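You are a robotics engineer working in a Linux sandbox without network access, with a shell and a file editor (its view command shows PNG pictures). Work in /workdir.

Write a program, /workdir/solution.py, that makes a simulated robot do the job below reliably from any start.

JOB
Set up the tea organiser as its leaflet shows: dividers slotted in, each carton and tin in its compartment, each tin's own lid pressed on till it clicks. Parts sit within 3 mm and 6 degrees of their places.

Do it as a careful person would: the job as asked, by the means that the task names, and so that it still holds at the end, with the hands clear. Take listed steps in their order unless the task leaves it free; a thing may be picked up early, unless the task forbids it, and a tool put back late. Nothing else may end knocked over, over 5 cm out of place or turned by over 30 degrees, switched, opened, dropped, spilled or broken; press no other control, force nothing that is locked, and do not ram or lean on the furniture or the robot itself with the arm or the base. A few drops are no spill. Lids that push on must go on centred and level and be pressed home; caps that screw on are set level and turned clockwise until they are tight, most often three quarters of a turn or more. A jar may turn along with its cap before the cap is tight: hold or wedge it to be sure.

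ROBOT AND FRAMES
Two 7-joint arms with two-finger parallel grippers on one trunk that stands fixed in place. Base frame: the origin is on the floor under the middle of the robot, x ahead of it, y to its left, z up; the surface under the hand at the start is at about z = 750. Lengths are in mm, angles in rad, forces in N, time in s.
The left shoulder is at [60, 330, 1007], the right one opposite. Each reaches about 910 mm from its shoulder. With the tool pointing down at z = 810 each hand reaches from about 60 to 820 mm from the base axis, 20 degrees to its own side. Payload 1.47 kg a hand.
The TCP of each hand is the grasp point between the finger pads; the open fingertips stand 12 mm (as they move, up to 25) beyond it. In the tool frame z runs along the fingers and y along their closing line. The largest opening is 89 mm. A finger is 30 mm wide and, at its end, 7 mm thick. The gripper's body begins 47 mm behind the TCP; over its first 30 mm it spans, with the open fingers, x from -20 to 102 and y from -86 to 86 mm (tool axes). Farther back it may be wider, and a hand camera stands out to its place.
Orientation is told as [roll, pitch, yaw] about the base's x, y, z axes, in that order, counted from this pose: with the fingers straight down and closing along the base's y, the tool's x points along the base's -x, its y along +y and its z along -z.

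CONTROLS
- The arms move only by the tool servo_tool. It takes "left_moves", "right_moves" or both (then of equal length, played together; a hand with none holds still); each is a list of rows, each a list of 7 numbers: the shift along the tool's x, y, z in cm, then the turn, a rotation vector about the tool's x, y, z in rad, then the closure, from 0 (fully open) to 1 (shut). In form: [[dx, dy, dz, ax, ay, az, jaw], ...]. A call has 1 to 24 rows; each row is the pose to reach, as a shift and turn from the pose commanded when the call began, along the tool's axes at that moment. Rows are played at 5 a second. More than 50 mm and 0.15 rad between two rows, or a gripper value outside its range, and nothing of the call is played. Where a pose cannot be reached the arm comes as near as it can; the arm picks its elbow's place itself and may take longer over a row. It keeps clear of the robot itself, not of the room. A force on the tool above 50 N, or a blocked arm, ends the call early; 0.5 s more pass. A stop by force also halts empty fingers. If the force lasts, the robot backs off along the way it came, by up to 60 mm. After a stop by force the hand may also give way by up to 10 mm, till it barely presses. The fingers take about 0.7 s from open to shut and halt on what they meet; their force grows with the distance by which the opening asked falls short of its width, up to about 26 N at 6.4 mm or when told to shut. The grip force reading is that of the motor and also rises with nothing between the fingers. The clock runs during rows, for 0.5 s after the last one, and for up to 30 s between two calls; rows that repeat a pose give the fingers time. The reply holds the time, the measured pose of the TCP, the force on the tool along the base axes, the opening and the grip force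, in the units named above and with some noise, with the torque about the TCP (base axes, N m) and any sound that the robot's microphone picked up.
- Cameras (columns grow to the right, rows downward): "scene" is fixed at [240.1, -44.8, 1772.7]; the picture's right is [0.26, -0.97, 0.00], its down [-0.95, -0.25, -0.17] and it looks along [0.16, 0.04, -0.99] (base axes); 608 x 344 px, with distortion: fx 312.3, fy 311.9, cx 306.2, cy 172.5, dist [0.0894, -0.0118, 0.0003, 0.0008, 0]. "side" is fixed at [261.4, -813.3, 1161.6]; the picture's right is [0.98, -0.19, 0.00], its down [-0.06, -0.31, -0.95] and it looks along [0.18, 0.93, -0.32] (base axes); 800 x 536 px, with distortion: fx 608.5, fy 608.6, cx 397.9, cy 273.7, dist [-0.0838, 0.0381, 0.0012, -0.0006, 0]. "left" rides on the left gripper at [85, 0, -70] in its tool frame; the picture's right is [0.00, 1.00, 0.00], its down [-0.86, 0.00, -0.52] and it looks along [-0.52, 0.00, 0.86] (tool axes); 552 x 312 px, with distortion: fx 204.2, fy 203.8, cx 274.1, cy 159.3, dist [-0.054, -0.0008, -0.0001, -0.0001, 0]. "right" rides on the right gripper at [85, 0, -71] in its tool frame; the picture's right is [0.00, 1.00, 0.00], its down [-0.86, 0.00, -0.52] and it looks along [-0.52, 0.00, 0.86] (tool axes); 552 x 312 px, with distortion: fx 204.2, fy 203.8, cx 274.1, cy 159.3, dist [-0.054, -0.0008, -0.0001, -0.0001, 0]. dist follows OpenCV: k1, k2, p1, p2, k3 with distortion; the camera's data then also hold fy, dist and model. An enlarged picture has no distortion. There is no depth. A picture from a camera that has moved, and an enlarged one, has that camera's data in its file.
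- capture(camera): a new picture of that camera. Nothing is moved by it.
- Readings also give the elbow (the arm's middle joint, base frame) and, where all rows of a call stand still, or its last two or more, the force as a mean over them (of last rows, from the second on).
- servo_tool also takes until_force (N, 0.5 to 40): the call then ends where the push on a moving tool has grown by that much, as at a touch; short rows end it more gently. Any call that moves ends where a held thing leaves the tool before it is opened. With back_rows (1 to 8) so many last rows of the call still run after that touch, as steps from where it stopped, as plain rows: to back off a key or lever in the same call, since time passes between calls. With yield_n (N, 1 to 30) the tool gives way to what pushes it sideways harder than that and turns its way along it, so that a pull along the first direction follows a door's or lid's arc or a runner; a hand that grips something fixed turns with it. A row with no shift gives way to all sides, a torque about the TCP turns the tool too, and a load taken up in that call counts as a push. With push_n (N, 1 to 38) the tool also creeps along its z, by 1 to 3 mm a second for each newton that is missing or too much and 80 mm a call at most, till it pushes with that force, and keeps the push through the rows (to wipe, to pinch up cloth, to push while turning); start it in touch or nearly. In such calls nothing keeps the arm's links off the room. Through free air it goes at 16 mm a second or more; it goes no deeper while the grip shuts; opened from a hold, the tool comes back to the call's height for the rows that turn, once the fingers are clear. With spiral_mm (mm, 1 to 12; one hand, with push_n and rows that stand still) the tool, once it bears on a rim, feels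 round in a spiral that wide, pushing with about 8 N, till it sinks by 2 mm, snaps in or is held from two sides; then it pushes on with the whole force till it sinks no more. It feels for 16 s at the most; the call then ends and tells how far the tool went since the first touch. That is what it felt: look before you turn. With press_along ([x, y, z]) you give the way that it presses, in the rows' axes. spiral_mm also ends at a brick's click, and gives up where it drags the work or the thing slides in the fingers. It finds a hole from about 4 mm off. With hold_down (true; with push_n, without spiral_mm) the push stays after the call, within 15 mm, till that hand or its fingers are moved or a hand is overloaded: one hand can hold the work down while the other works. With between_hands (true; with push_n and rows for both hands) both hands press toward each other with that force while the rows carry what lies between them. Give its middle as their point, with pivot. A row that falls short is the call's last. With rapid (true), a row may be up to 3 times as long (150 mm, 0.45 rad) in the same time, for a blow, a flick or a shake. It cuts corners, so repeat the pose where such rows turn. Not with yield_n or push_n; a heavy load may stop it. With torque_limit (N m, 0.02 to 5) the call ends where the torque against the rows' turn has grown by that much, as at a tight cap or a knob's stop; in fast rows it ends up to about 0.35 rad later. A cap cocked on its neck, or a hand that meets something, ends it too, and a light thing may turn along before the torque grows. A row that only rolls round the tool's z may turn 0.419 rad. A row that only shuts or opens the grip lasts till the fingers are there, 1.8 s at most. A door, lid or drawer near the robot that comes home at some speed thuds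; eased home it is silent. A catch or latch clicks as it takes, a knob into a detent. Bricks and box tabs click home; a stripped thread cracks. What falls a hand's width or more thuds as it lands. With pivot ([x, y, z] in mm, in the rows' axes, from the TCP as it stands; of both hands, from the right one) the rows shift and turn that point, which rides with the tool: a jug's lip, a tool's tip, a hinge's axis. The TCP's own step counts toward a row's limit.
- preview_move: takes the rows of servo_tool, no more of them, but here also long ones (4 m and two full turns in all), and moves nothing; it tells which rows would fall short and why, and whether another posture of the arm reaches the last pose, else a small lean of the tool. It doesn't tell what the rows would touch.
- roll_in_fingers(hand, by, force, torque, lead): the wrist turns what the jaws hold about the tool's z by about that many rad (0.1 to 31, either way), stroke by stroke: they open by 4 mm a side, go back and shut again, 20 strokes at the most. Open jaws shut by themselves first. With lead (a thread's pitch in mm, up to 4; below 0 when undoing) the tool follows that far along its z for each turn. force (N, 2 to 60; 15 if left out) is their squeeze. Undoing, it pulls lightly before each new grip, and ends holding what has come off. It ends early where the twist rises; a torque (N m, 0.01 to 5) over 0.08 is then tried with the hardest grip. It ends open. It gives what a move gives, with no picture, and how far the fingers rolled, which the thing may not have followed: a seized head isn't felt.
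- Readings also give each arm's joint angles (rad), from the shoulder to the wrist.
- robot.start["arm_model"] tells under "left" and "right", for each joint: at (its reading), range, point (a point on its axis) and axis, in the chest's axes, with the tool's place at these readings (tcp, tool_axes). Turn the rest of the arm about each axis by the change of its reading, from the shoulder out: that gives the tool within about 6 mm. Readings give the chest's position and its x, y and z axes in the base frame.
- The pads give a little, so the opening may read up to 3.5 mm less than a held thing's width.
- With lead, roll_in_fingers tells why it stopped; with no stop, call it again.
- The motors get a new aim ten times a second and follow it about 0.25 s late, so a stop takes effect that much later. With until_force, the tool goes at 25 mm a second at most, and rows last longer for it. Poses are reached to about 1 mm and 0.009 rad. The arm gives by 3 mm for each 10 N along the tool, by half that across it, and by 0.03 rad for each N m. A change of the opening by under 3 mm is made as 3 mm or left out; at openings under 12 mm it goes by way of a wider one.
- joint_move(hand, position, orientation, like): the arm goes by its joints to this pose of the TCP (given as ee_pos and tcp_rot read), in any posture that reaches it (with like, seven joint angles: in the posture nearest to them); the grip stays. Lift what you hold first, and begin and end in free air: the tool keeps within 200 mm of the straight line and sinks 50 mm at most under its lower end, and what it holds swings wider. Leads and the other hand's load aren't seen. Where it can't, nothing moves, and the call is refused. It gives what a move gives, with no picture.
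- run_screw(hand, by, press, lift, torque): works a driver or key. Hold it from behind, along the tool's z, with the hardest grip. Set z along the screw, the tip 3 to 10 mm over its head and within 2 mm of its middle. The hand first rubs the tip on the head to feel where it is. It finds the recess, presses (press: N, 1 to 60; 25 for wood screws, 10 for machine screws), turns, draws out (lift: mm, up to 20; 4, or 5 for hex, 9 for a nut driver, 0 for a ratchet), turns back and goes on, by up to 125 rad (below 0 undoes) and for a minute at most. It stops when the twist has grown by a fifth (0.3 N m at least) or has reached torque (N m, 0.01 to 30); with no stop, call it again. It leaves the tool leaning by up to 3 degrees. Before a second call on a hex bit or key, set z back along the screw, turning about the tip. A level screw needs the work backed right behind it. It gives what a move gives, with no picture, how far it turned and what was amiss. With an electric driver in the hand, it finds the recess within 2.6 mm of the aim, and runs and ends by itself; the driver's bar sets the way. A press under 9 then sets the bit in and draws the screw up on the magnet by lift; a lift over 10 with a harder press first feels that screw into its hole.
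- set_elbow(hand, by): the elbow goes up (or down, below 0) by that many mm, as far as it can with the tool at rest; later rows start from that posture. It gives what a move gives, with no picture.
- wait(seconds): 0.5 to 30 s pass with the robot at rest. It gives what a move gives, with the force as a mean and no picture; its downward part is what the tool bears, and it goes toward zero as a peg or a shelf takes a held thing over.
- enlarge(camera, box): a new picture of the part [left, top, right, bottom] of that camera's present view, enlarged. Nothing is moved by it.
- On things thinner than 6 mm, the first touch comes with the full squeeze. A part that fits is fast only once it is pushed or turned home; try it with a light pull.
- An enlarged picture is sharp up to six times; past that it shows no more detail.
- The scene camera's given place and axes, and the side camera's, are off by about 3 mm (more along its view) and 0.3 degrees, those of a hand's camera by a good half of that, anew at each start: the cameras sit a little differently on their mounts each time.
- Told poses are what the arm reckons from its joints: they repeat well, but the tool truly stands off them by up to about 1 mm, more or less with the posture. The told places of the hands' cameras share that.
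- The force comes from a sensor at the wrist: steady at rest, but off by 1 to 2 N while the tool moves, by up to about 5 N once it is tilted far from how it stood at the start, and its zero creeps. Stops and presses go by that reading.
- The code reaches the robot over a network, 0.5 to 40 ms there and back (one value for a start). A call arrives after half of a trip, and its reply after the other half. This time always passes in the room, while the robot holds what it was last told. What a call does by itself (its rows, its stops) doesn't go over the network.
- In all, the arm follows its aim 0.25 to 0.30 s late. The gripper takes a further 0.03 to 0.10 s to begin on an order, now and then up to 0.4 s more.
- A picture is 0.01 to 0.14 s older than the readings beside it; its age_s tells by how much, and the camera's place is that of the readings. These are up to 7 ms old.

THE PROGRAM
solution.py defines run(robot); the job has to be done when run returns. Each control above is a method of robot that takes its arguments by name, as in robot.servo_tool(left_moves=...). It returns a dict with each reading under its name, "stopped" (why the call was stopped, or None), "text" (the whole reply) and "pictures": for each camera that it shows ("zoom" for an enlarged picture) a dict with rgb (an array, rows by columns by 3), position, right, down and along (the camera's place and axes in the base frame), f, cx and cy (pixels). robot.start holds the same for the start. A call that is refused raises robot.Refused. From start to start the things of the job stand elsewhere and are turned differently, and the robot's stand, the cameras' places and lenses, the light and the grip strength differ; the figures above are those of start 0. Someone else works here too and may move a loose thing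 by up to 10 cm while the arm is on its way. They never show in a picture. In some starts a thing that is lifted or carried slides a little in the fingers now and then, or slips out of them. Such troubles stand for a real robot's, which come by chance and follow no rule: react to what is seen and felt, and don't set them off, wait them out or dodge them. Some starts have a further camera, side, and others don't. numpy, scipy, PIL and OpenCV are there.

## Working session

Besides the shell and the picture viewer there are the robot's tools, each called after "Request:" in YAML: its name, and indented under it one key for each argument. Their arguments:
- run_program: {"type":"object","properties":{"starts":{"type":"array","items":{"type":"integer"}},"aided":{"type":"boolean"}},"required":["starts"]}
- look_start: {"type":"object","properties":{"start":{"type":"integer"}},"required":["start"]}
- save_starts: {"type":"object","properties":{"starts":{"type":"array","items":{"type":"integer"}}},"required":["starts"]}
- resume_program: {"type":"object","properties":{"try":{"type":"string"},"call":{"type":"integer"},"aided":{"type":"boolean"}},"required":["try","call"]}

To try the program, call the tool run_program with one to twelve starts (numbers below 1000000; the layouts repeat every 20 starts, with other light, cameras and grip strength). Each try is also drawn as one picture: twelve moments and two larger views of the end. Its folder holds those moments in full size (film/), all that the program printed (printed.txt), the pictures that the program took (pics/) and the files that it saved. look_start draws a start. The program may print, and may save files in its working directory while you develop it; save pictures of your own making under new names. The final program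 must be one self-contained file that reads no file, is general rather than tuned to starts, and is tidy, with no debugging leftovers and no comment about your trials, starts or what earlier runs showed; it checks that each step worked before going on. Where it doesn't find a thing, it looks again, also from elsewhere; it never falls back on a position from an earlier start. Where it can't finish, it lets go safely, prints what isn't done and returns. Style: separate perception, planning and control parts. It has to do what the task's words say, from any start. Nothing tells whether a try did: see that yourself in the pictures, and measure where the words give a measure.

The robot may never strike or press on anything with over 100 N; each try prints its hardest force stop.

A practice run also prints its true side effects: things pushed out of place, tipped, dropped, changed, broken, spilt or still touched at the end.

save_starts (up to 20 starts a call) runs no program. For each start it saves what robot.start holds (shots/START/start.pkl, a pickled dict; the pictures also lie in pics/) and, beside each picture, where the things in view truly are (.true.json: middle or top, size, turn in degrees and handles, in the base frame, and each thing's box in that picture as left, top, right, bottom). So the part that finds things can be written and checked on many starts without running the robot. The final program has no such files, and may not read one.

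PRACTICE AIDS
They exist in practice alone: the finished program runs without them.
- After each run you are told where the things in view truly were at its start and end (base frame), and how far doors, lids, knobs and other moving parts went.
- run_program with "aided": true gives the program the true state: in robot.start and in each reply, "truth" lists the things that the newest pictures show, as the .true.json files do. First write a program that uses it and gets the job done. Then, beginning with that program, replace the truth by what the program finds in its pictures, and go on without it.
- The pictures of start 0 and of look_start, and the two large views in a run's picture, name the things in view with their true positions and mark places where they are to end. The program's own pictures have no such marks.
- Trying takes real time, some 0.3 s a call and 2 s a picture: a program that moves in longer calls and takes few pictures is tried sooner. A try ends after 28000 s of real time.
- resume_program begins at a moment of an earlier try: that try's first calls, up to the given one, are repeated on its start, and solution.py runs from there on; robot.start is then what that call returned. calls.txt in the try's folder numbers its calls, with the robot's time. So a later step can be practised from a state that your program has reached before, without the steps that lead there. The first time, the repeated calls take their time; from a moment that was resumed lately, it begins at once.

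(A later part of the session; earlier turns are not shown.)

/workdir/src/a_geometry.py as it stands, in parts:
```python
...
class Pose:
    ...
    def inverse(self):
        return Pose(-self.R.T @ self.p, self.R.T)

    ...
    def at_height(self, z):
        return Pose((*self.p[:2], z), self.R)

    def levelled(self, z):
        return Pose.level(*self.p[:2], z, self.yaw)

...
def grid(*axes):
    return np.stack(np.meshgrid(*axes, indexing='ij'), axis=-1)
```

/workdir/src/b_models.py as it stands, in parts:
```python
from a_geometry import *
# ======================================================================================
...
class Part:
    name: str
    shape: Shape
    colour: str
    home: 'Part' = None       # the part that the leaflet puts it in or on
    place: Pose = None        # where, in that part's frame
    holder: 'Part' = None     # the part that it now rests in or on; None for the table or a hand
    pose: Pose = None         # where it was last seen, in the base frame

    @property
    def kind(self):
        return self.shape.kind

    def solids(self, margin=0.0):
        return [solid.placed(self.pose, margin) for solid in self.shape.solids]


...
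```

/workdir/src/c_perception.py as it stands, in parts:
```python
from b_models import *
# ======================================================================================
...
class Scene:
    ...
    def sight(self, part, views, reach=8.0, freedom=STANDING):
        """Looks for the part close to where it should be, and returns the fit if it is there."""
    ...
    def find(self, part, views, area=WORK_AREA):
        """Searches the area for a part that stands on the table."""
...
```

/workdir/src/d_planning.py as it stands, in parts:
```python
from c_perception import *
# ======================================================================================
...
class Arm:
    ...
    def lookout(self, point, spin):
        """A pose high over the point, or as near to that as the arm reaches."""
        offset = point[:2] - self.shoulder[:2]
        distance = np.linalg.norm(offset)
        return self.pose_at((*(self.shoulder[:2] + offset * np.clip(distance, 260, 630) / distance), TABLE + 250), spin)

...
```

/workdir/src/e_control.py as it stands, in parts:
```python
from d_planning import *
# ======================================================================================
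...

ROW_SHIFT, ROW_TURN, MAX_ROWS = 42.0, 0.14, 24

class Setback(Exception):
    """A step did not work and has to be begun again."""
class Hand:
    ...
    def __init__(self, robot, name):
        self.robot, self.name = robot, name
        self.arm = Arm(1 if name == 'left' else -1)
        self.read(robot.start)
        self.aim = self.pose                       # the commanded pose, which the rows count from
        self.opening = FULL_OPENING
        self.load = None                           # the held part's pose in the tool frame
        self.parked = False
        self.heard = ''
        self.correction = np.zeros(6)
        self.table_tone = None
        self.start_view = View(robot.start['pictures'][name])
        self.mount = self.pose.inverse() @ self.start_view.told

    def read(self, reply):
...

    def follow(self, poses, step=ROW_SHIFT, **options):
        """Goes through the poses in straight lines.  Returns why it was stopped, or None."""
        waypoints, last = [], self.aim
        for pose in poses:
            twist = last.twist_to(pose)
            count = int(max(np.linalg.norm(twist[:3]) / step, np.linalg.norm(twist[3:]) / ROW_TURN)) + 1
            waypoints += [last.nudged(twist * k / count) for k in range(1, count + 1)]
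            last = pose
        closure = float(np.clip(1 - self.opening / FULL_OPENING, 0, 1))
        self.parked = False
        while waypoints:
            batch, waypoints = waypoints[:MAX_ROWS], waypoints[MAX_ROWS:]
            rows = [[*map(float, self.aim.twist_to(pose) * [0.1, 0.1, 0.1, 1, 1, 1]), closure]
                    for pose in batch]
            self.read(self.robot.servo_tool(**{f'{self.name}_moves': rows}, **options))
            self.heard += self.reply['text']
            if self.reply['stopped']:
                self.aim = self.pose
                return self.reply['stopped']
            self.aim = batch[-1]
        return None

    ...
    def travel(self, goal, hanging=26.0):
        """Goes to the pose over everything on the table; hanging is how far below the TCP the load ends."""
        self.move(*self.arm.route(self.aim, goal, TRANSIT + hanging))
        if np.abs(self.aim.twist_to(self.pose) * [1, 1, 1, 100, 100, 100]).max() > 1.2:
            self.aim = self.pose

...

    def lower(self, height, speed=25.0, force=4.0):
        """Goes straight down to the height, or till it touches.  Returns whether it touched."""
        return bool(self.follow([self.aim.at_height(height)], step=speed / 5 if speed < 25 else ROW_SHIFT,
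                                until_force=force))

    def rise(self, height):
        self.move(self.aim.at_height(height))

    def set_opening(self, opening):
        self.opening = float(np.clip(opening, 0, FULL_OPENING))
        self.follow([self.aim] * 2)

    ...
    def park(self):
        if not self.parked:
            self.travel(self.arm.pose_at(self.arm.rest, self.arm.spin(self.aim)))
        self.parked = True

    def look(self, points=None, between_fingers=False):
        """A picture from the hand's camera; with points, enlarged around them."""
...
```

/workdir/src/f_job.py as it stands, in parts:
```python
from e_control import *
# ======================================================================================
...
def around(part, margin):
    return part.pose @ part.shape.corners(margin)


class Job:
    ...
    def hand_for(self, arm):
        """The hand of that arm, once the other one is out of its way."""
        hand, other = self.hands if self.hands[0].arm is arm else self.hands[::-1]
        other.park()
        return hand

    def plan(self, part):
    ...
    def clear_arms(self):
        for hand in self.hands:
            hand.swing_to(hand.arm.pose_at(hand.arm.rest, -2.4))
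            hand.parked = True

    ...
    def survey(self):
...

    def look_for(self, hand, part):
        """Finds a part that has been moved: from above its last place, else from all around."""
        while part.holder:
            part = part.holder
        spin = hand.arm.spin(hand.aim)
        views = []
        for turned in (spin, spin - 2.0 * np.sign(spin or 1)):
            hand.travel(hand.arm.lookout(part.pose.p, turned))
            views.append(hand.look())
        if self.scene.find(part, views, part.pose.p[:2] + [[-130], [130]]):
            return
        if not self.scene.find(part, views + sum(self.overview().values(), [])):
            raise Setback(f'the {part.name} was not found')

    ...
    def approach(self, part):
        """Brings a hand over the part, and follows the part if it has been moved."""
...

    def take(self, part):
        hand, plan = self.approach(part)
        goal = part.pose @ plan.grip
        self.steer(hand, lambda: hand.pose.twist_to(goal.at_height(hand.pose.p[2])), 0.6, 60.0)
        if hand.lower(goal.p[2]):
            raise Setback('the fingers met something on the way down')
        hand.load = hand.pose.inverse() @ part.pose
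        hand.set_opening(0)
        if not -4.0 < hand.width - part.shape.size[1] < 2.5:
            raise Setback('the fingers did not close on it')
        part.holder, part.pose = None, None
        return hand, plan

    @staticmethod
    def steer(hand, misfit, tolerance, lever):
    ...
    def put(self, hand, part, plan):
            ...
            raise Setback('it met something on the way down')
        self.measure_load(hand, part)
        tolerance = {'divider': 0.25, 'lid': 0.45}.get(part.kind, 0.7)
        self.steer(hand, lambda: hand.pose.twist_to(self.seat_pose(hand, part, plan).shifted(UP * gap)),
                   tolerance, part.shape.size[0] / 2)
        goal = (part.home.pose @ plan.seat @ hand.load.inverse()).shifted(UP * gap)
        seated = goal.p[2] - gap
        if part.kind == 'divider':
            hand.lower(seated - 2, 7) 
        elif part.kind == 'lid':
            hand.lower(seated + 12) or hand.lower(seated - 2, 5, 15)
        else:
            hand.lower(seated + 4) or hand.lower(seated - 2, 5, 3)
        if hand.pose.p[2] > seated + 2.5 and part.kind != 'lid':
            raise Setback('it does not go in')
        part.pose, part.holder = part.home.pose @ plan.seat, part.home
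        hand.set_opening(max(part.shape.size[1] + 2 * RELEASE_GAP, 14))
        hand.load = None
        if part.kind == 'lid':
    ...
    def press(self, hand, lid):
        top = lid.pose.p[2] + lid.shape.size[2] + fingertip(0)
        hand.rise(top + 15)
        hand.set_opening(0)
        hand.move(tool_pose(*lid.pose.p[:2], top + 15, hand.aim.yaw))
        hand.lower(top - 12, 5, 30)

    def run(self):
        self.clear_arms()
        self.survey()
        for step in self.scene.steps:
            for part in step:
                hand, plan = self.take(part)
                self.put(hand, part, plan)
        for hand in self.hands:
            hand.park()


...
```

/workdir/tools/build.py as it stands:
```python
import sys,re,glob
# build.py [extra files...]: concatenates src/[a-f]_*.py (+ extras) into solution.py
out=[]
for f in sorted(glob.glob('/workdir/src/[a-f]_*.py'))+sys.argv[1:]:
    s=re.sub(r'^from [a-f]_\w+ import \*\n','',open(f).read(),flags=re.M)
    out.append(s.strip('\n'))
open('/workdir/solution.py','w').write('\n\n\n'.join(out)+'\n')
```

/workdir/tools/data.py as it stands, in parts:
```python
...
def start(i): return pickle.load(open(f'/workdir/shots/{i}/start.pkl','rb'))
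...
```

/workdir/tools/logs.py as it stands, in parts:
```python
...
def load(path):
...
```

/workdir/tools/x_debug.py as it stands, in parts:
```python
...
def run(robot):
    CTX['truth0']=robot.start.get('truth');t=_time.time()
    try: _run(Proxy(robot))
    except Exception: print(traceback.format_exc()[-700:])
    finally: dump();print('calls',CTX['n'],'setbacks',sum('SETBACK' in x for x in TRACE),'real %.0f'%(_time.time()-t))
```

Request:
resume_program:
  try: "012_start0"
  call: 229
  aided: true

```text
start 0: the program ran to its end; ended at 402 s after 4 calls; force stops 0; side effects: tea tin blue on the floor; picture: runs/013_start0/film.png
truly, at the start (base frame, mm): tea organiser middle [472.0, -23.0, 771.0], turned -98.0 degrees; long divider middle [348.0, -39.0, 772.0], turned -89.0 degrees; short divider middle [278.0, -40.0, 772.0], turned -89.0 degrees; short divider middle [313.0, -39.0, 772.0], turned -89.0 degrees; red tea tin middle [396.0, -194.0, 783.0], turned -86.0 degrees; green tea tin middle [315.0, -190.0, 783.0], turned -168.0 degrees; blue tea tin middle [541.0, -197.0, 783.0], turned -113.0 degrees; sugar carton middle [502.0, 164.0, 794.0], turned -9.0 degrees; stirrer carton middle [625.0, 188.0, 806.0], turned 51.0 degrees; sweetener carton middle [382.0, 199.0, 784.0], turned 140.0 degrees; red tin lid middle [647.0, 96.0, 755.0], turned 58.0 degrees; green tin lid middle [636.0, -85.0, 755.0], turned -6.0 degrees; blue tin lid middle [650.0, -4.0, 755.0], turned 99.0 degrees; large paper cup middle [343.0, 340.0, 796.0], turned -43.0 degrees; medium paper cup middle [503.0, 315.0, 789.0], turned -70.0 degrees; small paper cup middle [610.0, 290.0, 780.0], turned 98.0 degrees
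truly, at the end (base frame, mm): tea organiser middle [473.0, -22.0, 771.0], turned -98.0 degrees; long divider middle [473.0, -22.0, 774.0], turned -98.0 degrees; short divider middle [468.0, -54.0, 774.0], turned 172.0 degrees; short divider middle [477.0, 10.0, 774.0], turned -8.0 degrees; red tea tin middle [451.0, 44.0, 789.0], turned -99.0 degrees; green tea tin middle [440.0, -18.0, 789.0], turned -93.0 degrees; blue tea tin middle [534.0, -275.0, 95.0], turned 128.0 degrees; sugar carton middle [514.0, 37.0, 800.0], turned -7.0 degrees; stirrer carton middle [505.0, -29.0, 812.0], turned -7.0 degrees; sweetener carton middle [495.0, -91.0, 790.0], turned 82.0 degrees; red tin lid middle [647.0, 96.0, 755.0], turned 58.0 degrees; green tin lid middle [636.0, -85.0, 755.0], turned -6.0 degrees; blue tin lid middle [650.0, -4.0, 755.0], turned 99.0 degrees; pizza square middle [595.0, -356.0, 769.0], turned -86.0 degrees; pizza square middle [675.0, -356.0, 769.0], turned -95.0 degrees; small paper cup middle [338.0, 460.0, 780.0], turned -43.0 degrees
deeper 397.6 [541.9, -197.7, 810.0] 61.6 0.0 [-0.2, 0.2, 0.5]  [([541.0, -197.0, 783.0], [750.0, 816.0], -113.0)]
shut 399.4 [541.9, -197.7, 810.2] 51.6 25.3 [-0.1, 0.0, 0.4]  [([541.0, -198.0, 783.0], [750.0, 816.0], -113.0)]
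lift 400.8 [542.6, -197.4, 936.8] 0.0 16.2 [0.1, 0.1, 0.4] stopped in row 4 (right hand): the held thing left the tool; [([475.0, -183.0, 778.0], [739.0, 816.0], -123.0)]
wait 402.3 [542.7, -197.4, 936.8] 0.0 16.4 [0.1, 0.0, 0.1]  [([523.0, -284.0, 94.0], [54.0, 133.0], 135.0)]
```

```bash
cd /workdir && cat > solution.py <<'E'
import numpy as np
def run(robot):
    def rep(r,tag):
        t=[x for x in r.get('truth',[]) if 'blue tea' in x['name']]
        print(tag,r['clock'],r['right_ee_pos'],r['right_grip_width'],r['right_grip_force'],r['right_contact_force'],(r['stopped'] or '')[:60],[(x['centre'],x['foot_top_z'],x['yaw']) for x in t])
    r=robot.servo_tool(right_moves=[[0,0,0,0,0,0,1]]*2);rep(r,'shut')
    r=robot.servo_tool(right_moves=[[0,0,-0.55*k,0,0,0,1] for k in range(1,25)]);rep(r,'lift')
    r=robot.wait(seconds=1);rep(r,'wait')
E
```

```text
(no output)
```

Request:
resume_program:
  try: "012_start0"
  call: 229
  aided: true

```text
start 0: the program ran to its end; ended at 405 s after 3 calls; force stops 0; side effects: tea tin blue is still touched; picture: runs/014_start0/film.png
truly, at the start (base frame, mm): tea organiser middle [472.0, -23.0, 771.0], turned -98.0 degrees; long divider middle [348.0, -39.0, 772.0], turned -89.0 degrees; short divider middle [278.0, -40.0, 772.0], turned -89.0 degrees; short divider middle [313.0, -39.0, 772.0], turned -89.0 degrees; red tea tin middle [396.0, -194.0, 783.0], turned -86.0 degrees; green tea tin middle [315.0, -190.0, 783.0], turned -168.0 degrees; blue tea tin middle [541.0, -197.0, 783.0], turned -113.0 degrees; sugar carton middle [502.0, 164.0, 794.0], turned -9.0 degrees; stirrer carton middle [625.0, 188.0, 806.0], turned 51.0 degrees; sweetener carton middle [382.0, 199.0, 784.0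], turned 140.0 degrees; red tin lid middle [647.0, 96.0, 755.0], turned 58.0 degrees; green tin lid middle [636.0, -85.0, 755.0], turned -6.0 degrees; blue tin lid middle [650.0, -4.0, 755.0], turned 99.0 degrees; large paper cup middle [343.0, 340.0, 796.0], turned -43.0 degrees; medium paper cup middle [503.0, 315.0, 789.0], turned -70.0 degrees; small paper cup middle [610.0, 290.0, 780.0], turned 98.0 degrees
truly, at the end (base frame, mm): tea organiser middle [473.0, -22.0, 771.0], turned -98.0 degrees; long divider middle [473.0, -22.0, 774.0], turned -98.0 degrees; short divider middle [468.0, -54.0, 774.0], turned 172.0 degrees; short divider middle [477.0, 10.0, 774.0], turned -8.0 degrees; red tea tin middle [451.0, 44.0, 789.0], turned -99.0 degrees; green tea tin middle [440.0, -18.0, 789.0], turned -93.0 degrees; blue tea tin middle [541.0, -197.0, 914.0], turned -113.0 degrees; sugar carton middle [514.0, 37.0, 800.0], turned -7.0 degrees; stirrer carton middle [505.0, -29.0, 812.0], turned -7.0 degrees; sweetener carton middle [495.0, -91.0, 790.0], turned 82.0 degrees; red tin lid middle [647.0, 96.0, 755.0], turned 58.0 degrees; green tin lid middle [636.0, -85.0, 755.0], turned -6.0 degrees; blue tin lid middle [650.0, -4.0, 755.0], turned 99.0 degrees; pizza square middle [595.0, -356.0, 769.0], turned -86.0 degrees; small paper cup middle [338.0, 460.0, 780.0], turned -43.0 degrees; pizza square middle [675.0, -356.0, 769.0], turned -95.0 degrees
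shut 398.4 [542.6, -197.6, 822.9] 51.6 25.9 [-0.2, -0.4, 2.7]  [([542.0, -198.0, 783.0], [750.0, 816.0], -113.0)]
lift 403.8 [541.8, -196.9, 954.4] 51.6 25.6 [-0.1, 0.1, -0.6]  [([541.0, -197.0, 915.0], [881.0, 948.0], -113.0)]
wait 405.3 [541.8, -196.9, 954.2] 51.6 26.0 [-0.1, 0.0, -0.6]  [([541.0, -197.0, 914.0], [881.0, 947.0], -113.0)]
```

```bash
cd /workdir && cat > tools/ed.py <<'E'
def sub(path,old,new,cnt=1):
    path='/workdir/'+path;s=open(path).read();assert s.count(old)>=1,(path,old);open(path,'w').write(s.replace(old,new,cnt))
def between(path,a,b,new):
    path='/workdir/'+path;s=open(path).read();i=s.index(a);j=s.index(b,i) if b else len(s);open(path,'w').write(s[:i]+new+s[j:])
A,B,C,D,E,F=['src/'+n+'.py' for n in('a_geometry','b_models','c_perception','d_planning','e_control','f_job')];X='tools/x_debug.py'
E
cd tools && python3 - <<'EOF'
from ed import *
sub(E,'ROW_SHIFT, ROW_TURN, MAX_ROWS = 42.0, 0.14, 24','''ROWS_PER_SECOND, MAX_ROWS = 5, 24
EMPTY_PACE, LOADED_PACE = (210.0, 0.7), (75.0, 0.45)      # mm/s and rad/s''')
sub(E,'def follow(self, poses, step=ROW_SHIFT, **options):','def follow(self, poses, speed=None, **options):')
sub(E,'''        waypoints, last = [], self.aim
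''','''        pace = LOADED_PACE if self.load else EMPTY_PACE
        waypoints, last = [], self.aim
''')
sub(E,'''            count = int(max(np.linalg.norm(twist[:3]) / step, np.linalg.norm(twist[3:]) / ROW_TURN)) + 1
''','''            seconds = max(np.linalg.norm(twist[:3]) / (speed or pace[0]), np.linalg.norm(twist[3:]) / pace[1])
            count = int(seconds * ROWS_PER_SECOND) + 1
''')
between(E,'    def lower(','    def rise(','''    def lower(self, height, speed=None, force=4.0):
        """Goes straight down to the height, or till it touches.  Returns whether it touched."""
        return bool(self.follow([self.aim.at_height(height)], speed, until_force=force))

''')
sub(F,'hand.lower(seated - 2, 7) ','hand.lower(seated - 2, 7)')
sub(F,'hand.lower(seated + 12) or hand.lower(seated - 2, 5, 15)','hand.lower(seated + 12) or hand.lower(seated - 2, 5, 8)')
EOF
cd .. && python3 tools/build.py tools/x_debug.py
```

```text
(no output)
```

Request:
run_program:
  starts: [0]
  aided: true

```text
start 0: the program ran to its end; ended at 150 s after 78 calls; force stops 0; side effects: none; picture: runs/015_start0/film.png
truly, at the start (base frame, mm): tea organiser middle [472.0, -23.0, 771.0], turned -98.0 degrees; long divider middle [348.0, -39.0, 772.0], turned -89.0 degrees; short divider middle [278.0, -40.0, 772.0], turned -89.0 degrees; short divider middle [313.0, -39.0, 772.0], turned -89.0 degrees; red tea tin middle [396.0, -194.0, 783.0], turned -86.0 degrees; green tea tin middle [315.0, -190.0, 783.0], turned -168.0 degrees; blue tea tin middle [541.0, -197.0, 783.0], turned -113.0 degrees; sugar carton middle [502.0, 164.0, 794.0], turned -9.0 degrees; stirrer carton middle [625.0, 188.0, 806.0], turned 51.0 degrees; sweetener carton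 middle [382.0, 199.0, 784.0], turned 140.0 degrees; red tin lid middle [647.0, 96.0, 755.0], turned 58.0 degrees; green tin lid middle [636.0, -85.0, 755.0], turned -6.0 degrees; blue tin lid middle [650.0, -4.0, 755.0], turned 99.0 degrees; large paper cup middle [343.0, 340.0, 796.0], turned -43.0 degrees; medium paper cup middle [503.0, 315.0, 789.0], turned -70.0 degrees; small paper cup middle [610.0, 290.0, 780.0], turned 98.0 degrees
truly, at the end (base frame, mm): tea organiser middle [472.0, -23.0, 771.0], turned -98.0 degrees; long divider middle [473.0, -22.0, 774.0], turned -98.0 degrees; short divider middle [278.0, -40.0, 772.0], turned -89.0 degrees; short divider middle [313.0, -43.0, 772.0], turned -89.0 degrees; red tea tin middle [396.0, -194.0, 783.0], turned -86.0 degrees; green tea tin middle [315.0, -190.0, 783.0], turned -168.0 degrees; blue tea tin middle [541.0, -197.0, 783.0], turned -113.0 degrees; sugar carton middle [502.0, 164.0, 794.0], turned -9.0 degrees; stirrer carton middle [625.0, 188.0, 806.0], turned 51.0 degrees; sweetener carton middle [382.0, 199.0, 784.0], turned 140.0 degrees; red tin lid middle [647.0, 96.0, 755.0], turned 58.0 degrees; green tin lid middle [636.0, -85.0, 755.0], turned -6.0 degrees; blue tin lid middle [650.0, -4.0, 755.0], turned 99.0 degrees; divider stand middle [313.0, -39.0, 757.0], turned -89.0 degrees; small paper cup middle [338.0, 460.0, 780.0], turned -43.0 degrees; large paper cup middle [343.0, 340.0, 796.0], turned -43.0 degrees
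      ~^^^^^^^^
  File "solution.py", line 1268, in put
    hand.travel((part.home.pose @ plan.seat @ hand.load.inverse()).at_height(TRANSIT + hanging), hanging)
    ~~~~~~~~~~~^^^^^^^^^^^^^^^^^^^^^^^^^^^^^^^^^^^^^^^^^^^^^^^^^^^^^^^^^^^^^^^^^^^^^^^^^^^^^^^^^^^^^^^^^^
  File "solution.py", line 1014, in travel
    self.move(*self.arm.route(self.aim, goal, TRANSIT + hanging))
    ~~~~~~~~~^^^^^^^^^^^^^^^^^^^^^^^^^^^^^^^^^^^^^^^^^^^^^^^^^^^^
  File "solution.py", line 1010, in move
    raise Setback(f'the {self.name} arm was stopped: {stopped}')
<run_path>.Setback: the right arm was stopped: stopped in row 5 (right hand): the held thing left the tool; the commanded pose is now the measured one

calls 78 setbacks 2 real 85
```

```bash
cd /workdir/tools && python3 - <<'EOF'
from ed import *
sub(E,'''    def follow(''','''    @property
    def holding(self):
        return self.load is not None and self.width > self.held_width - 2.5

    def follow(''')
sub(E,'''        self.parked = False
        self.heard''','''        self.held_width = 0.0
        self.parked = False
        self.heard''')
between(F,'    def run(self):','def run(robot)','''    def recover(self, hand, part, origin):
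        """After a setback: lifts the hand clear and, if it has lost the part, finds where that went."""
        if hand.holding:
            hand.rise(max(hand.aim.p[2], TRANSIT + hand.load.inverse().p[2]))
            return
        if hand.load:
            lost_at, hand.load = hand.pose @ hand.load, None
            hand.set_opening(part.shape.size[1] + 2 * RELEASE_GAP)
            hand.rise(max(hand.aim.p[2], TRANSIT + 26))
            hand.opening = FULL_OPENING
            self.find_lost(hand, part, lost_at, origin)
        else:
            hand.rise(max(hand.aim.p[2], TRANSIT + 26))

    def find_lost(self, hand, part, lost_at, origin):
        views = self.look_around(hand, lost_at.p)
        for holder, pose in (origin, (part.home, part.home.pose @ part.place)):
            part.holder, part.pose = holder, pose
            if np.linalg.norm((pose.p - lost_at.p)[:2]) < 40 and self.scene.sight(part, views, 15.0):
                return
        part.holder, part.pose = None, lost_at.levelled(TABLE)
        if not self.scene.find(part, views, lost_at.p[:2] + [[-130], [130]]):
            raise RuntimeError(f'the {part.name} is lost')

    def install(self, part):
        for _ in range(ATTEMPTS):
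            try:
                if not any(hand.load for hand in self.hands):
                    self.active, plan = self.approach(part)
                    origin = part.holder, part.pose
                    self.take(self.active, part, plan)
                self.put(self.active, part, plan)
                return
            except Setback:
                self.recover(self.active, part, origin)
        raise RuntimeError(f'the {part.name} is not done')

    def run(self):
        self.clear_arms()
        self.survey()
        for step in self.scene.steps:
            for part in step:
                self.install(part)
        for hand in self.hands:
            hand.park()


''')
sub(F,'''    def take(self, part):
        hand, plan = self.approach(part)
''','''    def take(self, hand, part, plan):
''')
sub(F,'''        hand.load = hand.pose.inverse() @ part.pose
        hand.set_opening(0)
        if not -4.0 < hand.width - part.shape.size[1] < 2.5:
            raise Setback('the fingers did not close on it')
        part.holder, part.pose = None, None
        return hand, plan
''','''        load = hand.pose.inverse() @ part.pose
        hand.set_opening(0)
        if not -3.5 < hand.width - part.shape.size[1] < 2.5:
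            hand.set_opening(part.shape.size[1] + 2 * APPROACH_GAP)
            raise Setback('the fingers did not close on it')
        hand.load, hand.held_width = load, hand.width
        part.holder, part.pose = None, None
''')
between(F,'    def look_for(','        if self.scene.find(part, views, part','''    def look_around(self, hand, point):
        """Two views from high over the point, with the wrist turned between them."""
        spin = hand.arm.spin(hand.aim)
        views = []
        for turned in (spin, spin - 2.0 * np.sign(spin or 1)):
            hand.travel(hand.arm.lookout(point, turned))
            views.append(hand.look(point * (1, 1, 0) + grid((-150, 150), (-150, 150), [TABLE + 30]).reshape(-1, 3)))
        return views

    def look_for(self, hand, part):
        """Finds a part that has been moved: from above its last place, else from all around."""
        while part.holder:
            part = part.holder
        views = self.look_around(hand, part.pose.p)
''')
sub(F,'''        other.park()
        return hand''','''        other.park()
        self.active = hand
        return hand''')
sub(F,'''        hand.lower(top - 12, 5, 30)''','''        hand.lower(top - 12, 5, 30)
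        hand.rise(top + 15)
        hand.opening = FULL_OPENING''')
sub(X,"print('calls',","print(*[x[:150] for x in TRACE if 'SETBACK' in x and ' install ' not in x][:12],sep='\\n');print('calls',")
sub(X,"[-700:]","[-200:]")
EOF
cd .. && python3 tools/build.py tools/x_debug.py
```

```text
(no output)
```

Request:
run_program:
  starts: [0,1]
  aided: true

```text
start 0: the program ran to its end; ended at 346 s after 223 calls; force stops 0; side effects: tea sweetener is still touched; picture: runs/016_start0/film.png
truly, at the start (base frame, mm): tea organiser middle [472.0, -23.0, 771.0], turned -98.0 degrees; long divider middle [348.0, -39.0, 772.0], turned -89.0 degrees; short divider middle [278.0, -40.0, 772.0], turned -89.0 degrees; short divider middle [313.0, -39.0, 772.0], turned -89.0 degrees; red tea tin middle [396.0, -194.0, 783.0], turned -86.0 degrees; green tea tin middle [315.0, -190.0, 783.0], turned -168.0 degrees; blue tea tin middle [541.0, -197.0, 783.0], turned -113.0 degrees; sugar carton middle [502.0, 164.0, 794.0], turned -9.0 degrees; stirrer carton middle [625.0, 188.0, 806.0], turned 51.0 degrees; sweetener carton middle [382.0, 199.0, 784.0], turned 140.0 degrees; red tin lid middle [647.0, 96.0, 755.0], turned 58.0 degrees; green tin lid middle [636.0, -85.0, 755.0], turned -6.0 degrees; blue tin lid middle [650.0, -4.0, 755.0], turned 99.0 degrees; large paper cup middle [343.0, 340.0, 796.0], turned -43.0 degrees; medium paper cup middle [503.0, 315.0, 789.0], turned -70.0 degrees; small paper cup middle [610.0, 290.0, 780.0], turned 98.0 degrees
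truly, at the end (base frame, mm): tea organiser middle [472.0, -23.0, 771.0], turned -98.0 degrees; long divider middle [472.0, -23.0, 774.0], turned -98.0 degrees; short divider middle [468.0, -54.0, 774.0], turned 172.0 degrees; short divider middle [477.0, 10.0, 774.0], turned -8.0 degrees; red tea tin middle [396.0, -194.0, 783.0], turned -86.0 degrees; green tea tin middle [315.0, -190.0, 783.0], turned -168.0 degrees; blue tea tin middle [541.0, -197.0, 783.0], turned -113.0 degrees; sugar carton middle [502.0, 164.0, 794.0], turned -9.0 degrees; stirrer carton middle [625.0, 188.0, 806.0], turned 51.0 degrees; sweetener carton middle [502.0, -87.0, 937.0], turned 78.0 degrees; red tin lid middle [647.0, 96.0, 755.0], turned 58.0 degrees; green tin lid middle [636.0, -85.0, 755.0], turned -6.0 degrees; blue tin lid middle [650.0, -4.0, 755.0], turned 99.0 degrees; divider stand middle [312.0, -39.0, 757.0], turned -90.0 degrees; pizza square middle [595.0, -356.0, 769.0], turned -86.0 degrees; tea organiser leaflet middle [837.0, 7.0, 883.0], turned -81.0 degrees
 1386, in g
    try: r=f(*a,**k)
           ~^^^^^^^^
  File "solution.py", line 1352, in install
    raise RuntimeError(f'the {part.name} is not done')
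RuntimeError: the sweetener carton is not done

152 t280 put left sweetener cartonNone SETBACK it does not go in
166 t292 put left sweetener cartonNone SETBACK the hand does not come to its aim
180 t304 put left sweetener cartonNone SETBACK the hand does not come to its aim
194 t316 put left sweetener cartonNone SETBACK the hand does not come to its aim
208 t328 put left sweetener cartonNone SETBACK the hand does not come to its aim
222 t345 put left sweetener cartonNone SETBACK the hand does not come to its aim
calls 223 setbacks 6 real 193

start 1: the program ran to its end; ended at 552 s after 342 calls; force stops 0; side effects: tea lid green is still touched; picture: runs/016_start1/film.png
truly, at the start (base frame, mm): tea organiser middle [541.0, -5.0, 771.0], turned -91.0 degrees; long divider middle [421.0, -1.0, 772.0], turned -95.0 degrees; short divider middle [351.0, 5.0, 772.0], turned -95.0 degrees; short divider middle [386.0, 2.0, 772.0], turned -95.0 degrees; red tea tin middle [464.0, -177.0, 783.0], turned -50.0 degrees; green tea tin middle [375.0, -176.0, 783.0], turned 131.0 degrees; blue tea tin middle [567.0, -198.0, 783.0], turned -113.0 degrees; sugar carton middle [521.0, 168.0, 794.0], turned 111.0 degrees; stirrer carton middle [714.0, 187.0, 806.0], turned 94.0 degrees; sweetener carton middle [427.0, 225.0, 784.0], turned -127.0 degrees; red tin lid middle [694.0, -50.0, 755.0], turned -104.0 degrees; green tin lid middle [666.0, -161.0, 755.0], turned -109.0 degrees; blue tin lid middle [685.0, 46.0, 755.0], turned -8.0 degrees; large paper cup middle [393.0, 340.0, 796.0], turned -43.0 degrees; medium paper cup middle [553.0, 315.0, 789.0], turned -70.0 degrees; medium paper cup middle [513.0, 410.0, 789.0], turned -43.0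 degrees
truly, at the end (base frame, mm): tea organiser middle [542.0, -7.0, 771.0], turned -91.0 degrees; long divider middle [542.0, -7.0, 774.0], turned -91.0 degrees; short divider middle [541.0, -39.0, 774.0], turned 179.0 degrees; short divider middle [543.0, 26.0, 774.0], turned 179.0 degrees; red tea tin middle [510.0, 59.0, 789.0], turned -89.0 degrees; green tea tin middle [510.0, -6.0, 789.0], turned -91.0 degrees; blue tea tin middle [508.0, -72.0, 789.0], turned -91.0 degrees; sugar carton middle [577.0, 57.0, 800.0], turned 89.0 degrees; stirrer carton middle [574.0, -10.0, 812.0], turned -1.0 degrees; sweetener carton middle [573.0, -72.0, 790.0], turned 179.0 degrees; red tin lid middle [694.0, -50.0, 755.0], turned -104.0 degrees; green tin lid middle [510.0, -6.0, 888.0], turned -87.0 degrees; blue tin lid middle [685.0, 46.0, 755.0], turned -8.0 degrees; divider stand middle [386.0, 2.0, 757.0], turned -95.0 degrees; small paper cup middle [388.0, 460.0, 780.0], turned -43.0 degrees; large paper cup middle [393.0, 340.0, 796.0], turned -43.0 degrees
", line 1386, in g
    try: r=f(*a,**k)
           ~^^^^^^^^
  File "solution.py", line 1352, in install
    raise RuntimeError(f'the {part.name} is not done')
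RuntimeError: the green lid is not done

74 t163 put right left short dividerNone SETBACK the right arm was stopped: stopped in row 9 (right hand): the held thing left the tool; the commanded
155 t286 put left sweetener cartonNone SETBACK the hand does not come to its aim
306 t0 seat_pose right green lidNone SETBACK the green tin is not where it was seen
306 t0 put right green lidNone SETBACK the green tin is not where it was seen
313 t0 seat_pose right green lidNone SETBACK the green tin is not where it was seen
313 t0 put right green lidNone SETBACK the green tin is not where it was seen
320 t0 seat_pose right green lidNone SETBACK the green tin is not where it was seen
320 t0 put right green lidNone SETBACK the green tin is not where it was seen
327 t0 seat_pose right green lidNone SETBACK the green tin is not where it was seen
327 t0 put right green lidNone SETBACK the green tin is not where it was seen
334 t0 seat_pose right green lidNone SETBACK the green tin is not where it was seen
334 t0 put right green lidNone SETBACK the green tin is not where it was seen
calls 342 setbacks 14 real 302
```

```bash
cd /workdir && awk '$1>=135 && $1<=162' runs/016_start0/trace.txt | cut -c1-170 | grep -v seat_pose; echo; awk '$1>=138 && $1<=156' runs/016_start1/trace.txt | grep -E "misfit|held" | cut -c1-170; echo;  awk '$1>=296 && $1<=306' runs/016_start1/trace.txt | cut -c1-170; grep -h "left the tool\|held thing" runs/016*/trace.txt | cut -c1-200
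```

```text
135 t258    s l 2  [460.1, 232.1, 817.6] [-0.007, 0.002, 2.402] w 50.8 F [0.8, 0.4, 0.1] [-0.07, 0.14, 0.0] el 1276  
135 t258 take left sweetener cartonNone -> None
136 t264    s l 24  [479.5, 65.1, 949.6] [-0.014, -0.004, 1.852] w 50.8 F [0.4, 0.7, -0.3] [-0.1, 0.06, -0.01] el 1276  
137 t267    s l 14  [496.8, -88.0, 948.4] [-0.019, 0.002, 1.44] w 50.8 F [0.9, 0.9, -0.6] [-0.13, 0.13, -0.01] el 1135  
138 t0 locate_held -> fit(497.7 -87.5 878.3|-7.47 t0.86) s1.00 n64
138 t0 measure_load left sweetener cartonNone -> None
139 t0 sight organiser(471.5 -22.9 750.0|-97.92 t0.00) -> fit(471.5 -22.9 749.8|-97.92 t0.03) s0.93 n182
139 t0    misfit [  5.26   1.55  -0.02 -12.03  -8.8    8.13]
140 t268    s l 3  [496.8, -88.3, 948.8] [-0.019, 0.002, 1.438] w 50.8 F [1.1, 0.9, -0.5] [-0.15, 0.17, -0.01] el 1135  
140 t268    misfit [  4.97   1.58  -0.02 -12.04  -8.83   6.13]
141 t269    s l 3  [495.6, -88.6, 949.5] [-0.019, 0.0, 1.438] w 50.8 F [1.1, 0.7, -0.8] [-0.09, 0.16, -0.01] el 1141  
141 t269    misfit [  4.51   0.43  -0.01 -12.03  -6.83   6.11]
142 t270    s l 3  [496.3, -88.8, 949.8] [-0.019, 0.002, 1.438] w 50.8 F [0.9, 0.8, -0.6] [-0.11, 0.13, -0.01] el 1141  
142 t270    misfit [  4.41   1.15  -0.01 -12.04  -8.83   6.13]
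143 t272    s l 3  [494.9, -91.8, 951.1] [-0.023, 0.01, 1.44] w 50.8 F [1.1, 0.7, -0.2] [-0.1, 0.17, 0.0] el 1130  
143 t272    misfit [  1.25   0.17   0.01 -16.06 -16.78   8.27]
144 t272    s l 6 {'until_force': 4.0} [494.9, -91.8, 951.2] [-0.023, 0.01, 1.44] w 50.8 F [0.9, 0.8, -0.3] [-0.12, 0.15, 0.0] el 1130  
145 t0 locate_held -> fit(496.0 -91.8 880.9|-7.33 t1.37) s0.98 n64
145 t0 measure_load left sweetener cartonNone -> None
146 t0 sight organiser(471.5 -23.4 750.0|-97.91 t0.00) -> fit(471.5 -23.4 750.4|-97.91 t0.06) s0.87 n178
146 t0    misfit [  1.02   1.82  78.94 -16.58 -17.04  10.62]
147 t275    s l 7  [494.1, -92.8, 871.7] [-0.023, 0.01, 1.44] w 50.8 F [0.9, 0.8, -0.5] [-0.11, 0.13, -0.01] el 1102  
148 t0 sight organiser(471.3 -23.5 750.0|-97.97 t0.00) -> fit(471.3 -23.5 750.2|-97.97 t0.01) s0.92 n162
148 t0    misfit [  0.87  -0.36  -0.54 -16.58 -17.03  11.61]
149 t276    s l 3  [494.4, -93.2, 872.1] [-0.023, 0.01, 1.44] w 50.8 F [0.7, 0.6, -0.5] [-0.08, 0.1, -0.01] el 1102  
150 t0 sight organiser(471.3 -23.5 750.0|-97.98 t0.00) -> fit(471.3 -23.5 750.2|-97.98 t0.02) s0.93 n161
150 t0    misfit [  0.54   0.03  -0.15 -16.58 -17.02  11.7 ]
151 t278    s l 3 {'until_force': 4.0} [494.3, -93.0, 909.2] [-0.023, 0.01, 1.438] w 50.8 F [1.0, 0.8, -0.8] [-0.12, 0.14, -0.01] el 1114  
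152 t280    s l 6 {'until_force': 3} [494.3, -93.0, 902.7] [-0.023, 0.01, 1.44] w 50.8 F [0.4, 0.7, 0.0] [-0.11, 0.06, 0.0] el 1110  
152 t280 put left sweetener cartonNone SETBACK it does not go in
153 t282    s l 10  [495.5, -91.8, 953.8] [-0.024, 0.012, 1.447] w 50.8 F [0.6, 0.7, -0.2] [-0.1, 0.09, -0.01] el 1132  
153 t282 recover left sweetener cartonNone -> None
154 t283    s l 3  [500.3, -77.1, 953.4] [-0.012, 0.003, 1.434] w 50.8 F [0.6, 0.2, -0.3] [-0.03, 0.08, 0.0] el 1133  
155 t0 locate_held -> fit(500.7 -76.5 883.1|-7.59 t0.66) s1.00 n64
155 t0 measure_load left sweetener cartonNone -> None
156 t0 sight organiser(471.6 -23.5 750.0|-98.05 t0.00) -> fit(471.6 -23.5 750.5|-98.05 t0.04) s0.88 n189
156 t0    misfit [ 17.24   3.39   0.01  -5.49 -10.02   8.23]
157 t284    s l 4  [496.9, -86.7, 956.7] [-0.012, 0.003, 1.434] w 50.8 F [0.6, 0.8, -0.3] [-0.13, 0.07, 0.0] el 1140  
157 t284    misfit [  7.26   1.33   0.01  -5.49 -10.02   8.23]
158 t285    s l 3  [497.0, -86.5, 956.7] [-0.01, 0.003, 1.434] w 50.8 F [0.6, 0.8, -0.3] [-0.12, 0.08, -0.01] el 1140  
158 t285    misfit [  7.48   1.4    0.01  -3.49 -10.03   8.22]
159 t286    s l 3  [497.5, -87.4, 958.3] [-0.012, 0.003, 1.434] w 50.8 F [0.7, 0.6, -0.3] [-0.09, 0.1, 0.0] el 1139  
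159 t286    misfit [  6.65   2.02  -0.    -5.49 -10.02   8.23]
160 t287    s l 3  [497.5, -87.4, 958.3] [-0.012, 0.003, 1.434] w 50.8 F [0.6, 0.7, -0.2] [-0.12, 0.09, -0.01] el 1139  
160 t287    misfit [  6.65   2.02  -0.    -5.49 -10.02   8.23]
161 t288    s l 3  [497.0, -87.8, 959.2] [-0.014, 0.012, 1.444] w 50.8 F [0.9, 0.6, -0.1] [-0.09, 0.13, -0.01] el 1147  
161 t288    misfit [  6.17   1.64   0.05  -7.55 -18.91  18.33]
162 t288    s l 3  [497.2, -87.7, 959.2] [-0.014, 0.012, 1.444] w 50.8 F [0.8, 0.7, -0.3] [-0.1, 0.12, -0.01] el 1147  
162 t288    misfit [  6.3    1.82   0.05  -7.55 -18.91  18.33]

138 t0    misfit [-1.22 -1.01 -0.    4.   -0.    2.09]
139 t266    misfit [ 0.23 -0.23 -0.    4.   -0.01  4.09]
144 t0 locate_held -> fit(563.0 -49.8 880.9|2.38 t1.30) s1.00 n64
145 t0    misfit [ -7.36 -22.76  -0.02   3.23 -22.55  60.78]
146 t279    misfit [ -7.46 -22.76  -0.02   3.23 -22.55  60.78]
147 t280    misfit [ -7.46 -22.76   0.03   1.23 -22.49  60.81]
148 t280    misfit [ -7.46 -22.76   0.03   1.23 -22.49  60.81]
149 t281    misfit [ -7.46 -22.76   0.03   1.23 -22.49  60.81]
150 t282    misfit [ -7.46 -22.86  -0.02   3.23 -22.55  60.78]
151 t283    misfit [ -7.46 -22.76   0.03   1.23 -22.49  60.81]
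152 t283    misfit [ -7.46 -22.86   0.03   1.23 -22.49  60.81]
153 t284    misfit [ -7.46 -22.76   0.03   1.23 -22.49  60.81]
154 t285    misfit [ -7.46 -22.86   0.03   1.23 -22.49  60.81]
155 t286    misfit [ -7.46 -22.76   0.03   1.23 -22.49  60.81]

296 t0 sight green lid(665.9 -160.4 750.0|-0.04 t0.00) -> fit(665.9 -160.4 749.2|-0.04 t0.06) s0.97 n119
296 t0 watch right green lid(665.9 -160.4 750.0|-0.04 t0.00) -> True
296 t0 approach green lid(665.9 -160.4 750.0|-0.04 t0.00) -> right plan R room 20.0/2.9 grip(0.0 0.0 25.0|157.50 t0.00)
296 t0    misfit [-1.36 -0.38 -0.    2.   -0.01  5.8 ]
297 t514    s r 3  [666.1, -160.6, 794.0] [0.002, 0.002, 2.754] w 62.3 F [0.8, 0.1, 0.4] [-0.01, 0.12, 0.01] el 1124  
297 t514    misfit [-0.26 -0.07 -0.    1.99 -2.01  5.8 ]
298 t515    s r 1 {'until_force': 4.0} [666.2, -160.8, 775.1] [0.002, 0.0, 2.754] w 62.3 F [0.5, 0.2, 0.6] [-0.03, 0.07, 0.01] el 1116  
299 t517    s r 2  [666.1, -160.8, 775.1] [0.002, 0.0, 2.754] w 54.7 F [0.7, 0.0, 0.8] [0.0, 0.11, 0.01] el 1116  
299 t517 take right green lidNone -> None
300 t522    s r 24  [544.4, -38.7, 908.1] [0.004, 0.002, 3.044] w 54.7 F [0.3, -0.3, 0.4] [0.04, 0.04, 0.02] el 1192  
301 t524    s r 5  [509.2, -4.2, 908.5] [0.004, 0.0, 3.133] w 54.7 F [0.6, -0.2, 0.2] [0.02, 0.09, 0.01] el 1195  
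302 t0 locate_held -> fit(508.4 -4.4 882.5|21.67 t1.00) s0.98 n118
302 t0 measure_load right green lidNone -> None
303 t0 sight green tin(509.7 -5.3 756.0|-91.11 t0.00) -> fit(509.7 -5.3 756.6|-91.11 t0.05) s0.97 n103
303 t0 seat_pose right green lidNone -> (510.1 -5.0 840.0|179.22 t1.08)
303 t0    misfit [ 0.88  0.8   0.   -4.74 16.78  5.03]
304 t526    s r 3 {'until_force': 4.0} [508.9, -4.7, 869.7] [0.004, 0.0, 3.133] w 54.7 F [0.5, 0.0, 0.3] [0.0, 0.08, 0.02] el 1184  
305 t0 locate_held -> fit(508.3 -4.9 843.9|21.67 t0.84) s0.98 n118
305 t0 measure_load right green lidNone -> None
306 t0 sight green tin(509.7 -5.3 756.0|-91.11 t0.00) -> None
306 t0 seat_pose right green lidNone SETBACK the green tin is not where it was seen
306 t0 put right green lidNone SETBACK the green tin is not where it was seen
74 t163    s r 24  [385.1, -20.4, 917.3] [0.002, -0.002, -1.656] w 0.0 F [0.1, -0.3, -0.3] [0.01, 0.01, 0.01] el 1268 stopped in row 9 (right hand): the held thing left the tool; the commanded pose is
74 t163 put right left short dividerNone SETBACK the right arm was stopped: stopped in row 9 (right hand): the held thing left the tool; the commanded pose is now the measured one
```

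```bash
cd /workdir && python3 -c "
import pickle
T=pickle.load(open('runs/016_start0/texts.pkl','rb'))
for k in (135,136,137,144,158): print(k,[l for l in T[k].split('\n') if ('left' in l and ('joint' in l or 'elbow' in l)) or 'right_elbow' in l or not l.startswith(('left','right','chest','clock'))])
T=pickle.load(open('runs/016_start1/texts.pkl','rb'))
for k in (141,142,143,150): print(k,[l for l in T[k].split('\n') if ('left' in l and ('joint' in l or 'elbow' in l)) or 'right_elbow' in l or not l.startswith(('left','right','chest','clock'))])
import pickle
S=pickle.load(open('shots/0/start.pkl','rb'))
for j in S['arm_model']['left'].items(): print(j)
"; awk '$1>=70 && $1<=84' runs/016_start1/trace.txt | cut -c1-170
```

```text
135 ['left_joint angles: [1.991, -0.377, -1.763, 2.421, -0.583, 0.728, -0.068]', 'left_elbow: [154.9, 415.9, 1276.1]', 'right_elbow: [-71.0, -358.0, 1273.1]', "left joints allow a turn about the tool's z of: [3.316, -3.491]"]
136 ['left_joint angles: [2.478, -0.377, -1.775, 1.958, -0.422, 1.134, -0.415]', 'left_elbow: [183.9, 362.0, 1276.0]', 'right_elbow: [-70.9, -356.9, 1273.0]', "left joints allow a turn about the tool's z of: [2.967, -3.665]"]
137 ['left_joint angles: [3.058, -1.119, -1.567, 1.401, -1.141, 1.639, -0.368]', 'left_elbow: [327.2, 300.0, 1135.1]', 'right_elbow: [-70.9, -356.9, 1273.0]', "left joints allow a turn about the tool's z of: [0.0, 0.0]"]
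144 ['left_joint angles: [3.06, -1.145, -1.534, 1.401, -1.173, 1.656, -0.354]', 'left_elbow: [329.1, 299.1, 1130.0]', 'left hand out of reach, approached as far as the arm can: row 1 (row 1: joint 1 at its end (1 is at the shoulder); short by 13.0 mm and 0.0 rad)', 'right_elbow: [-70.9, -356.9, 1273.0]', "left joints allow a turn about the tool's z of: [2.618, -3.316]"]
158 ['left_joint angles: [3.06, -1.101, -1.571, 1.382, -1.117, 1.649, -0.387]', 'left_elbow: [324.9, 299.0, 1140.1]', 'left hand out of reach, approached as far as the arm can: row 1 (row 1: joint 1 at its end (1 is at the shoulder); short by 8.0 mm and 0.0 rad)', 'right_elbow: [-70.9, -356.9, 1273.0]', "left joints allow a turn about the tool's z of: [2.618, -3.316]"]
141 ['left_joint angles: [1.873, -1.19, -1.485, 2.438, -1.255, 1.34, -1.059]', 'left_elbow: [189.9, 573.1, 1120.0]', 'right_elbow: [-62.2, -532.0, 1189.1]', "left joints allow a turn about the tool's z of: [1.92, -4.887]"]
142 ['left_joint angles: [2.491, -1.052, -1.428, 1.824, -1.038, 1.564, -1.541]', 'left_elbow: [290.9, 441.0, 1158.8]', 'right_elbow: [-61.9, -531.1, 1189.0]', "left joints allow a turn about the tool's z of: [1.571, -5.061]"]
143 ['left_joint angles: [3.063, -1.11, -1.649, 1.223, -1.114, 1.656, -1.951]', 'left_elbow: [327.9, 299.0, 1134.2]', 'left hand out of reach, approached as far as the arm can: row 12 (row 12: joint 1 at its end (1 is at the shoulder); short by 11.0 mm and 0.017 rad)', 'right_elbow: [-61.9, -531.1, 1189.0]', "left joints allow a turn about the tool's z of: [1.047, -4.887]"]
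150 ['left_joint angles: [3.061, -1.11, -1.649, 1.225, -1.114, 1.656, -1.95]', 'left_elbow: [327.9, 299.0, 1134.2]', 'left hand out of reach, approached as far as the arm can: row 1 (row 1: joint 1 at its end (1 is at the shoulder); short by 12.0 mm and 0.052 rad)', 'right_elbow: [-61.9, -531.1, 1189.0]', "left joints allow a turn about the tool's z of: [1.047, -4.887]"]
('at', [0.68033, -0.24749, -0.24801, 2.20854, -0.06597, 1.17443, -2.67925])
('range', [[-3.05433, 3.05433], [-2.02458, 2.05949], [-3.05433, 3.05433], [-0.05236, 3.15905], [-3.05433, 3.05433], [-1.65806, 3.10669], [-3.05433, 3.05433]])
('point', [[60.0, 330.0, 0.0], [60.0, 330.0, 0.0], [4.2, 375.1, 284.1], [50.7, 354.1, 296.5], [362.0, 203.7, 235.5], [362.0, 203.7, 235.5], [430.0, 169.6, 138.5]])
('axis', [[0.0, 0.0, -1.0], [0.6291, 0.7774, 0.0], [0.1904, -0.1541, -0.9695], [0.4248, 0.9033, -0.0601], [-0.8244, 0.4134, 0.3865], [0.4485, 0.8938, 0.0006], [0.0001, -0.0008, 1.0]])
('slides', [False, False, False, False, False, False, False])
('tcp', [429.9, 169.8, -11.3])
('tool_axes', [[-1.0, 0.0027, 0.0001], [0.0027, 1.0, 0.0008], [-0.0001, 0.0008, -1.0]])
70 t0 sight left short divider(386.5 2.0 754.0|84.85 t0.00) -> fit(386.5 2.0 753.5|84.85 t0.00) s1.00 n84
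70 t0 watch right left short divider(386.5 2.0 754.0|84.85 t0.00) -> True
70 t0 approach left short divider(386.5 2.0 754.0|84.85 t0.00) -> right plan R room 6.6/20.0 grip(-22.0 0.0 43.1|180.00 t0.00)
70 t0    misfit [0.23 3.26 0.01 2.01 1.99 5.68]
71 t157    s r 3  [384.5, -19.9, 825.3] [0.002, -0.002, -1.655] w 14.8 F [-0.1, -0.1, 0.2] [0.01, -0.03, 0.01] el 1250  
71 t157    misfit [-0.04  0.07  0.    2.01  1.99  5.68]
72 t159    s r 1 {'until_force': 4.0} [384.2, -19.3, 797.4] [0.002, -0.002, -1.655] w 14.8 F [0.1, 0.0, 0.2] [-0.01, 0.01, 0.01] el 1240  
73 t160    s r 2  [384.2, -19.4, 797.3] [0.002, -0.002, -1.655] w 4.9 F [-0.1, 0.0, 0.3] [-0.01, -0.01, 0.02] el 1239  
73 t160 take right left short dividerNone -> None
74 t163    s r 24  [385.1, -20.4, 917.3] [0.002, -0.002, -1.656] w 0.0 F [0.1, -0.3, -0.3] [0.01, 0.01, 0.01] el 1268 stopped in row 9 (right hand): the held thing left t
74 t163 put right left short dividerNone SETBACK the right arm was stopped: stopped in row 9 (right hand): the held thing left the tool; the commanded pose is now the mea
75 t164    s r 2  [384.9, -20.1, 917.1] [0.001, 0.0, -1.654] w 9.9 F [0.0, -0.3, -0.1] [0.04, 0.0, 0.01] el 1268  
76 t165    s r 2  [384.9, -20.1, 917.1] [0.001, 0.0, -1.654] w 9.9 F [0.0, -0.4, -0.2] [0.05, -0.01, 0.01] el 1268  
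77 t166    s r 4  [387.2, 1.0, 1000.4] [-0.002, 0.0, -1.628] w 88.5 F [-0.2, 0.0, 0.0] [-0.02, -0.03, 0.01] el 1273  
79 t171    s r 20  [387.6, 0.7, 1000.3] [0.002, 0.0, 2.654] w 88.5 F [0.2, 0.0, -0.1] [-0.01, 0.02, 0.01] el 1301  
80 t0 look_around right -> 
80 t0 sight left short divider(385.0 2.2 754.0|85.20 t0.00) -> fit(385.0 2.2 752.0|85.20 t0.00) s0.98 n175
80 t0 find_lost right left short divider(385.0 2.2 754.0|85.20 t0.00) -> None
80 t0 recover right left short divider(385.0 2.2 754.0|85.20 t0.00) -> None
80 t0 plan left short divider(385.0 2.2 754.0|85.20 t0.00) -> plan R room 6.6/20.0 grip(-22.0 0.0 43.1|180.00 t0.00)
81 t175    s r 20  [383.5, -20.2, 908.9] [0.0, -0.002, -1.651] w 88.5 F [-0.2, -0.1, 0.2] [0.0, -0.04, 0.01] el 1270  
82 t0 sight left short divider(385.4 1.9 754.0|85.14 t0.00) -> fit(385.4 1.9 754.1|85.14 t0.00) s0.96 n85
82 t0 watch right left short divider(385.4 1.9 754.0|85.14 t0.00) -> True
83 t177    s r 2  [383.2, -20.0, 908.8] [0.0, -0.002, -1.651] w 15.2 F [0.1, -0.1, 0.1] [0.0, 0.0, 0.01] el 1272  
84 t181    s r 2 {'until_force': 4.0} [383.1, -19.9, 824.5] [-0.002, -0.002, -1.651] w 15.2 F [-0.2, -0.1, 0.2] [0.0, -0.03, 0.01] el 1254  
```

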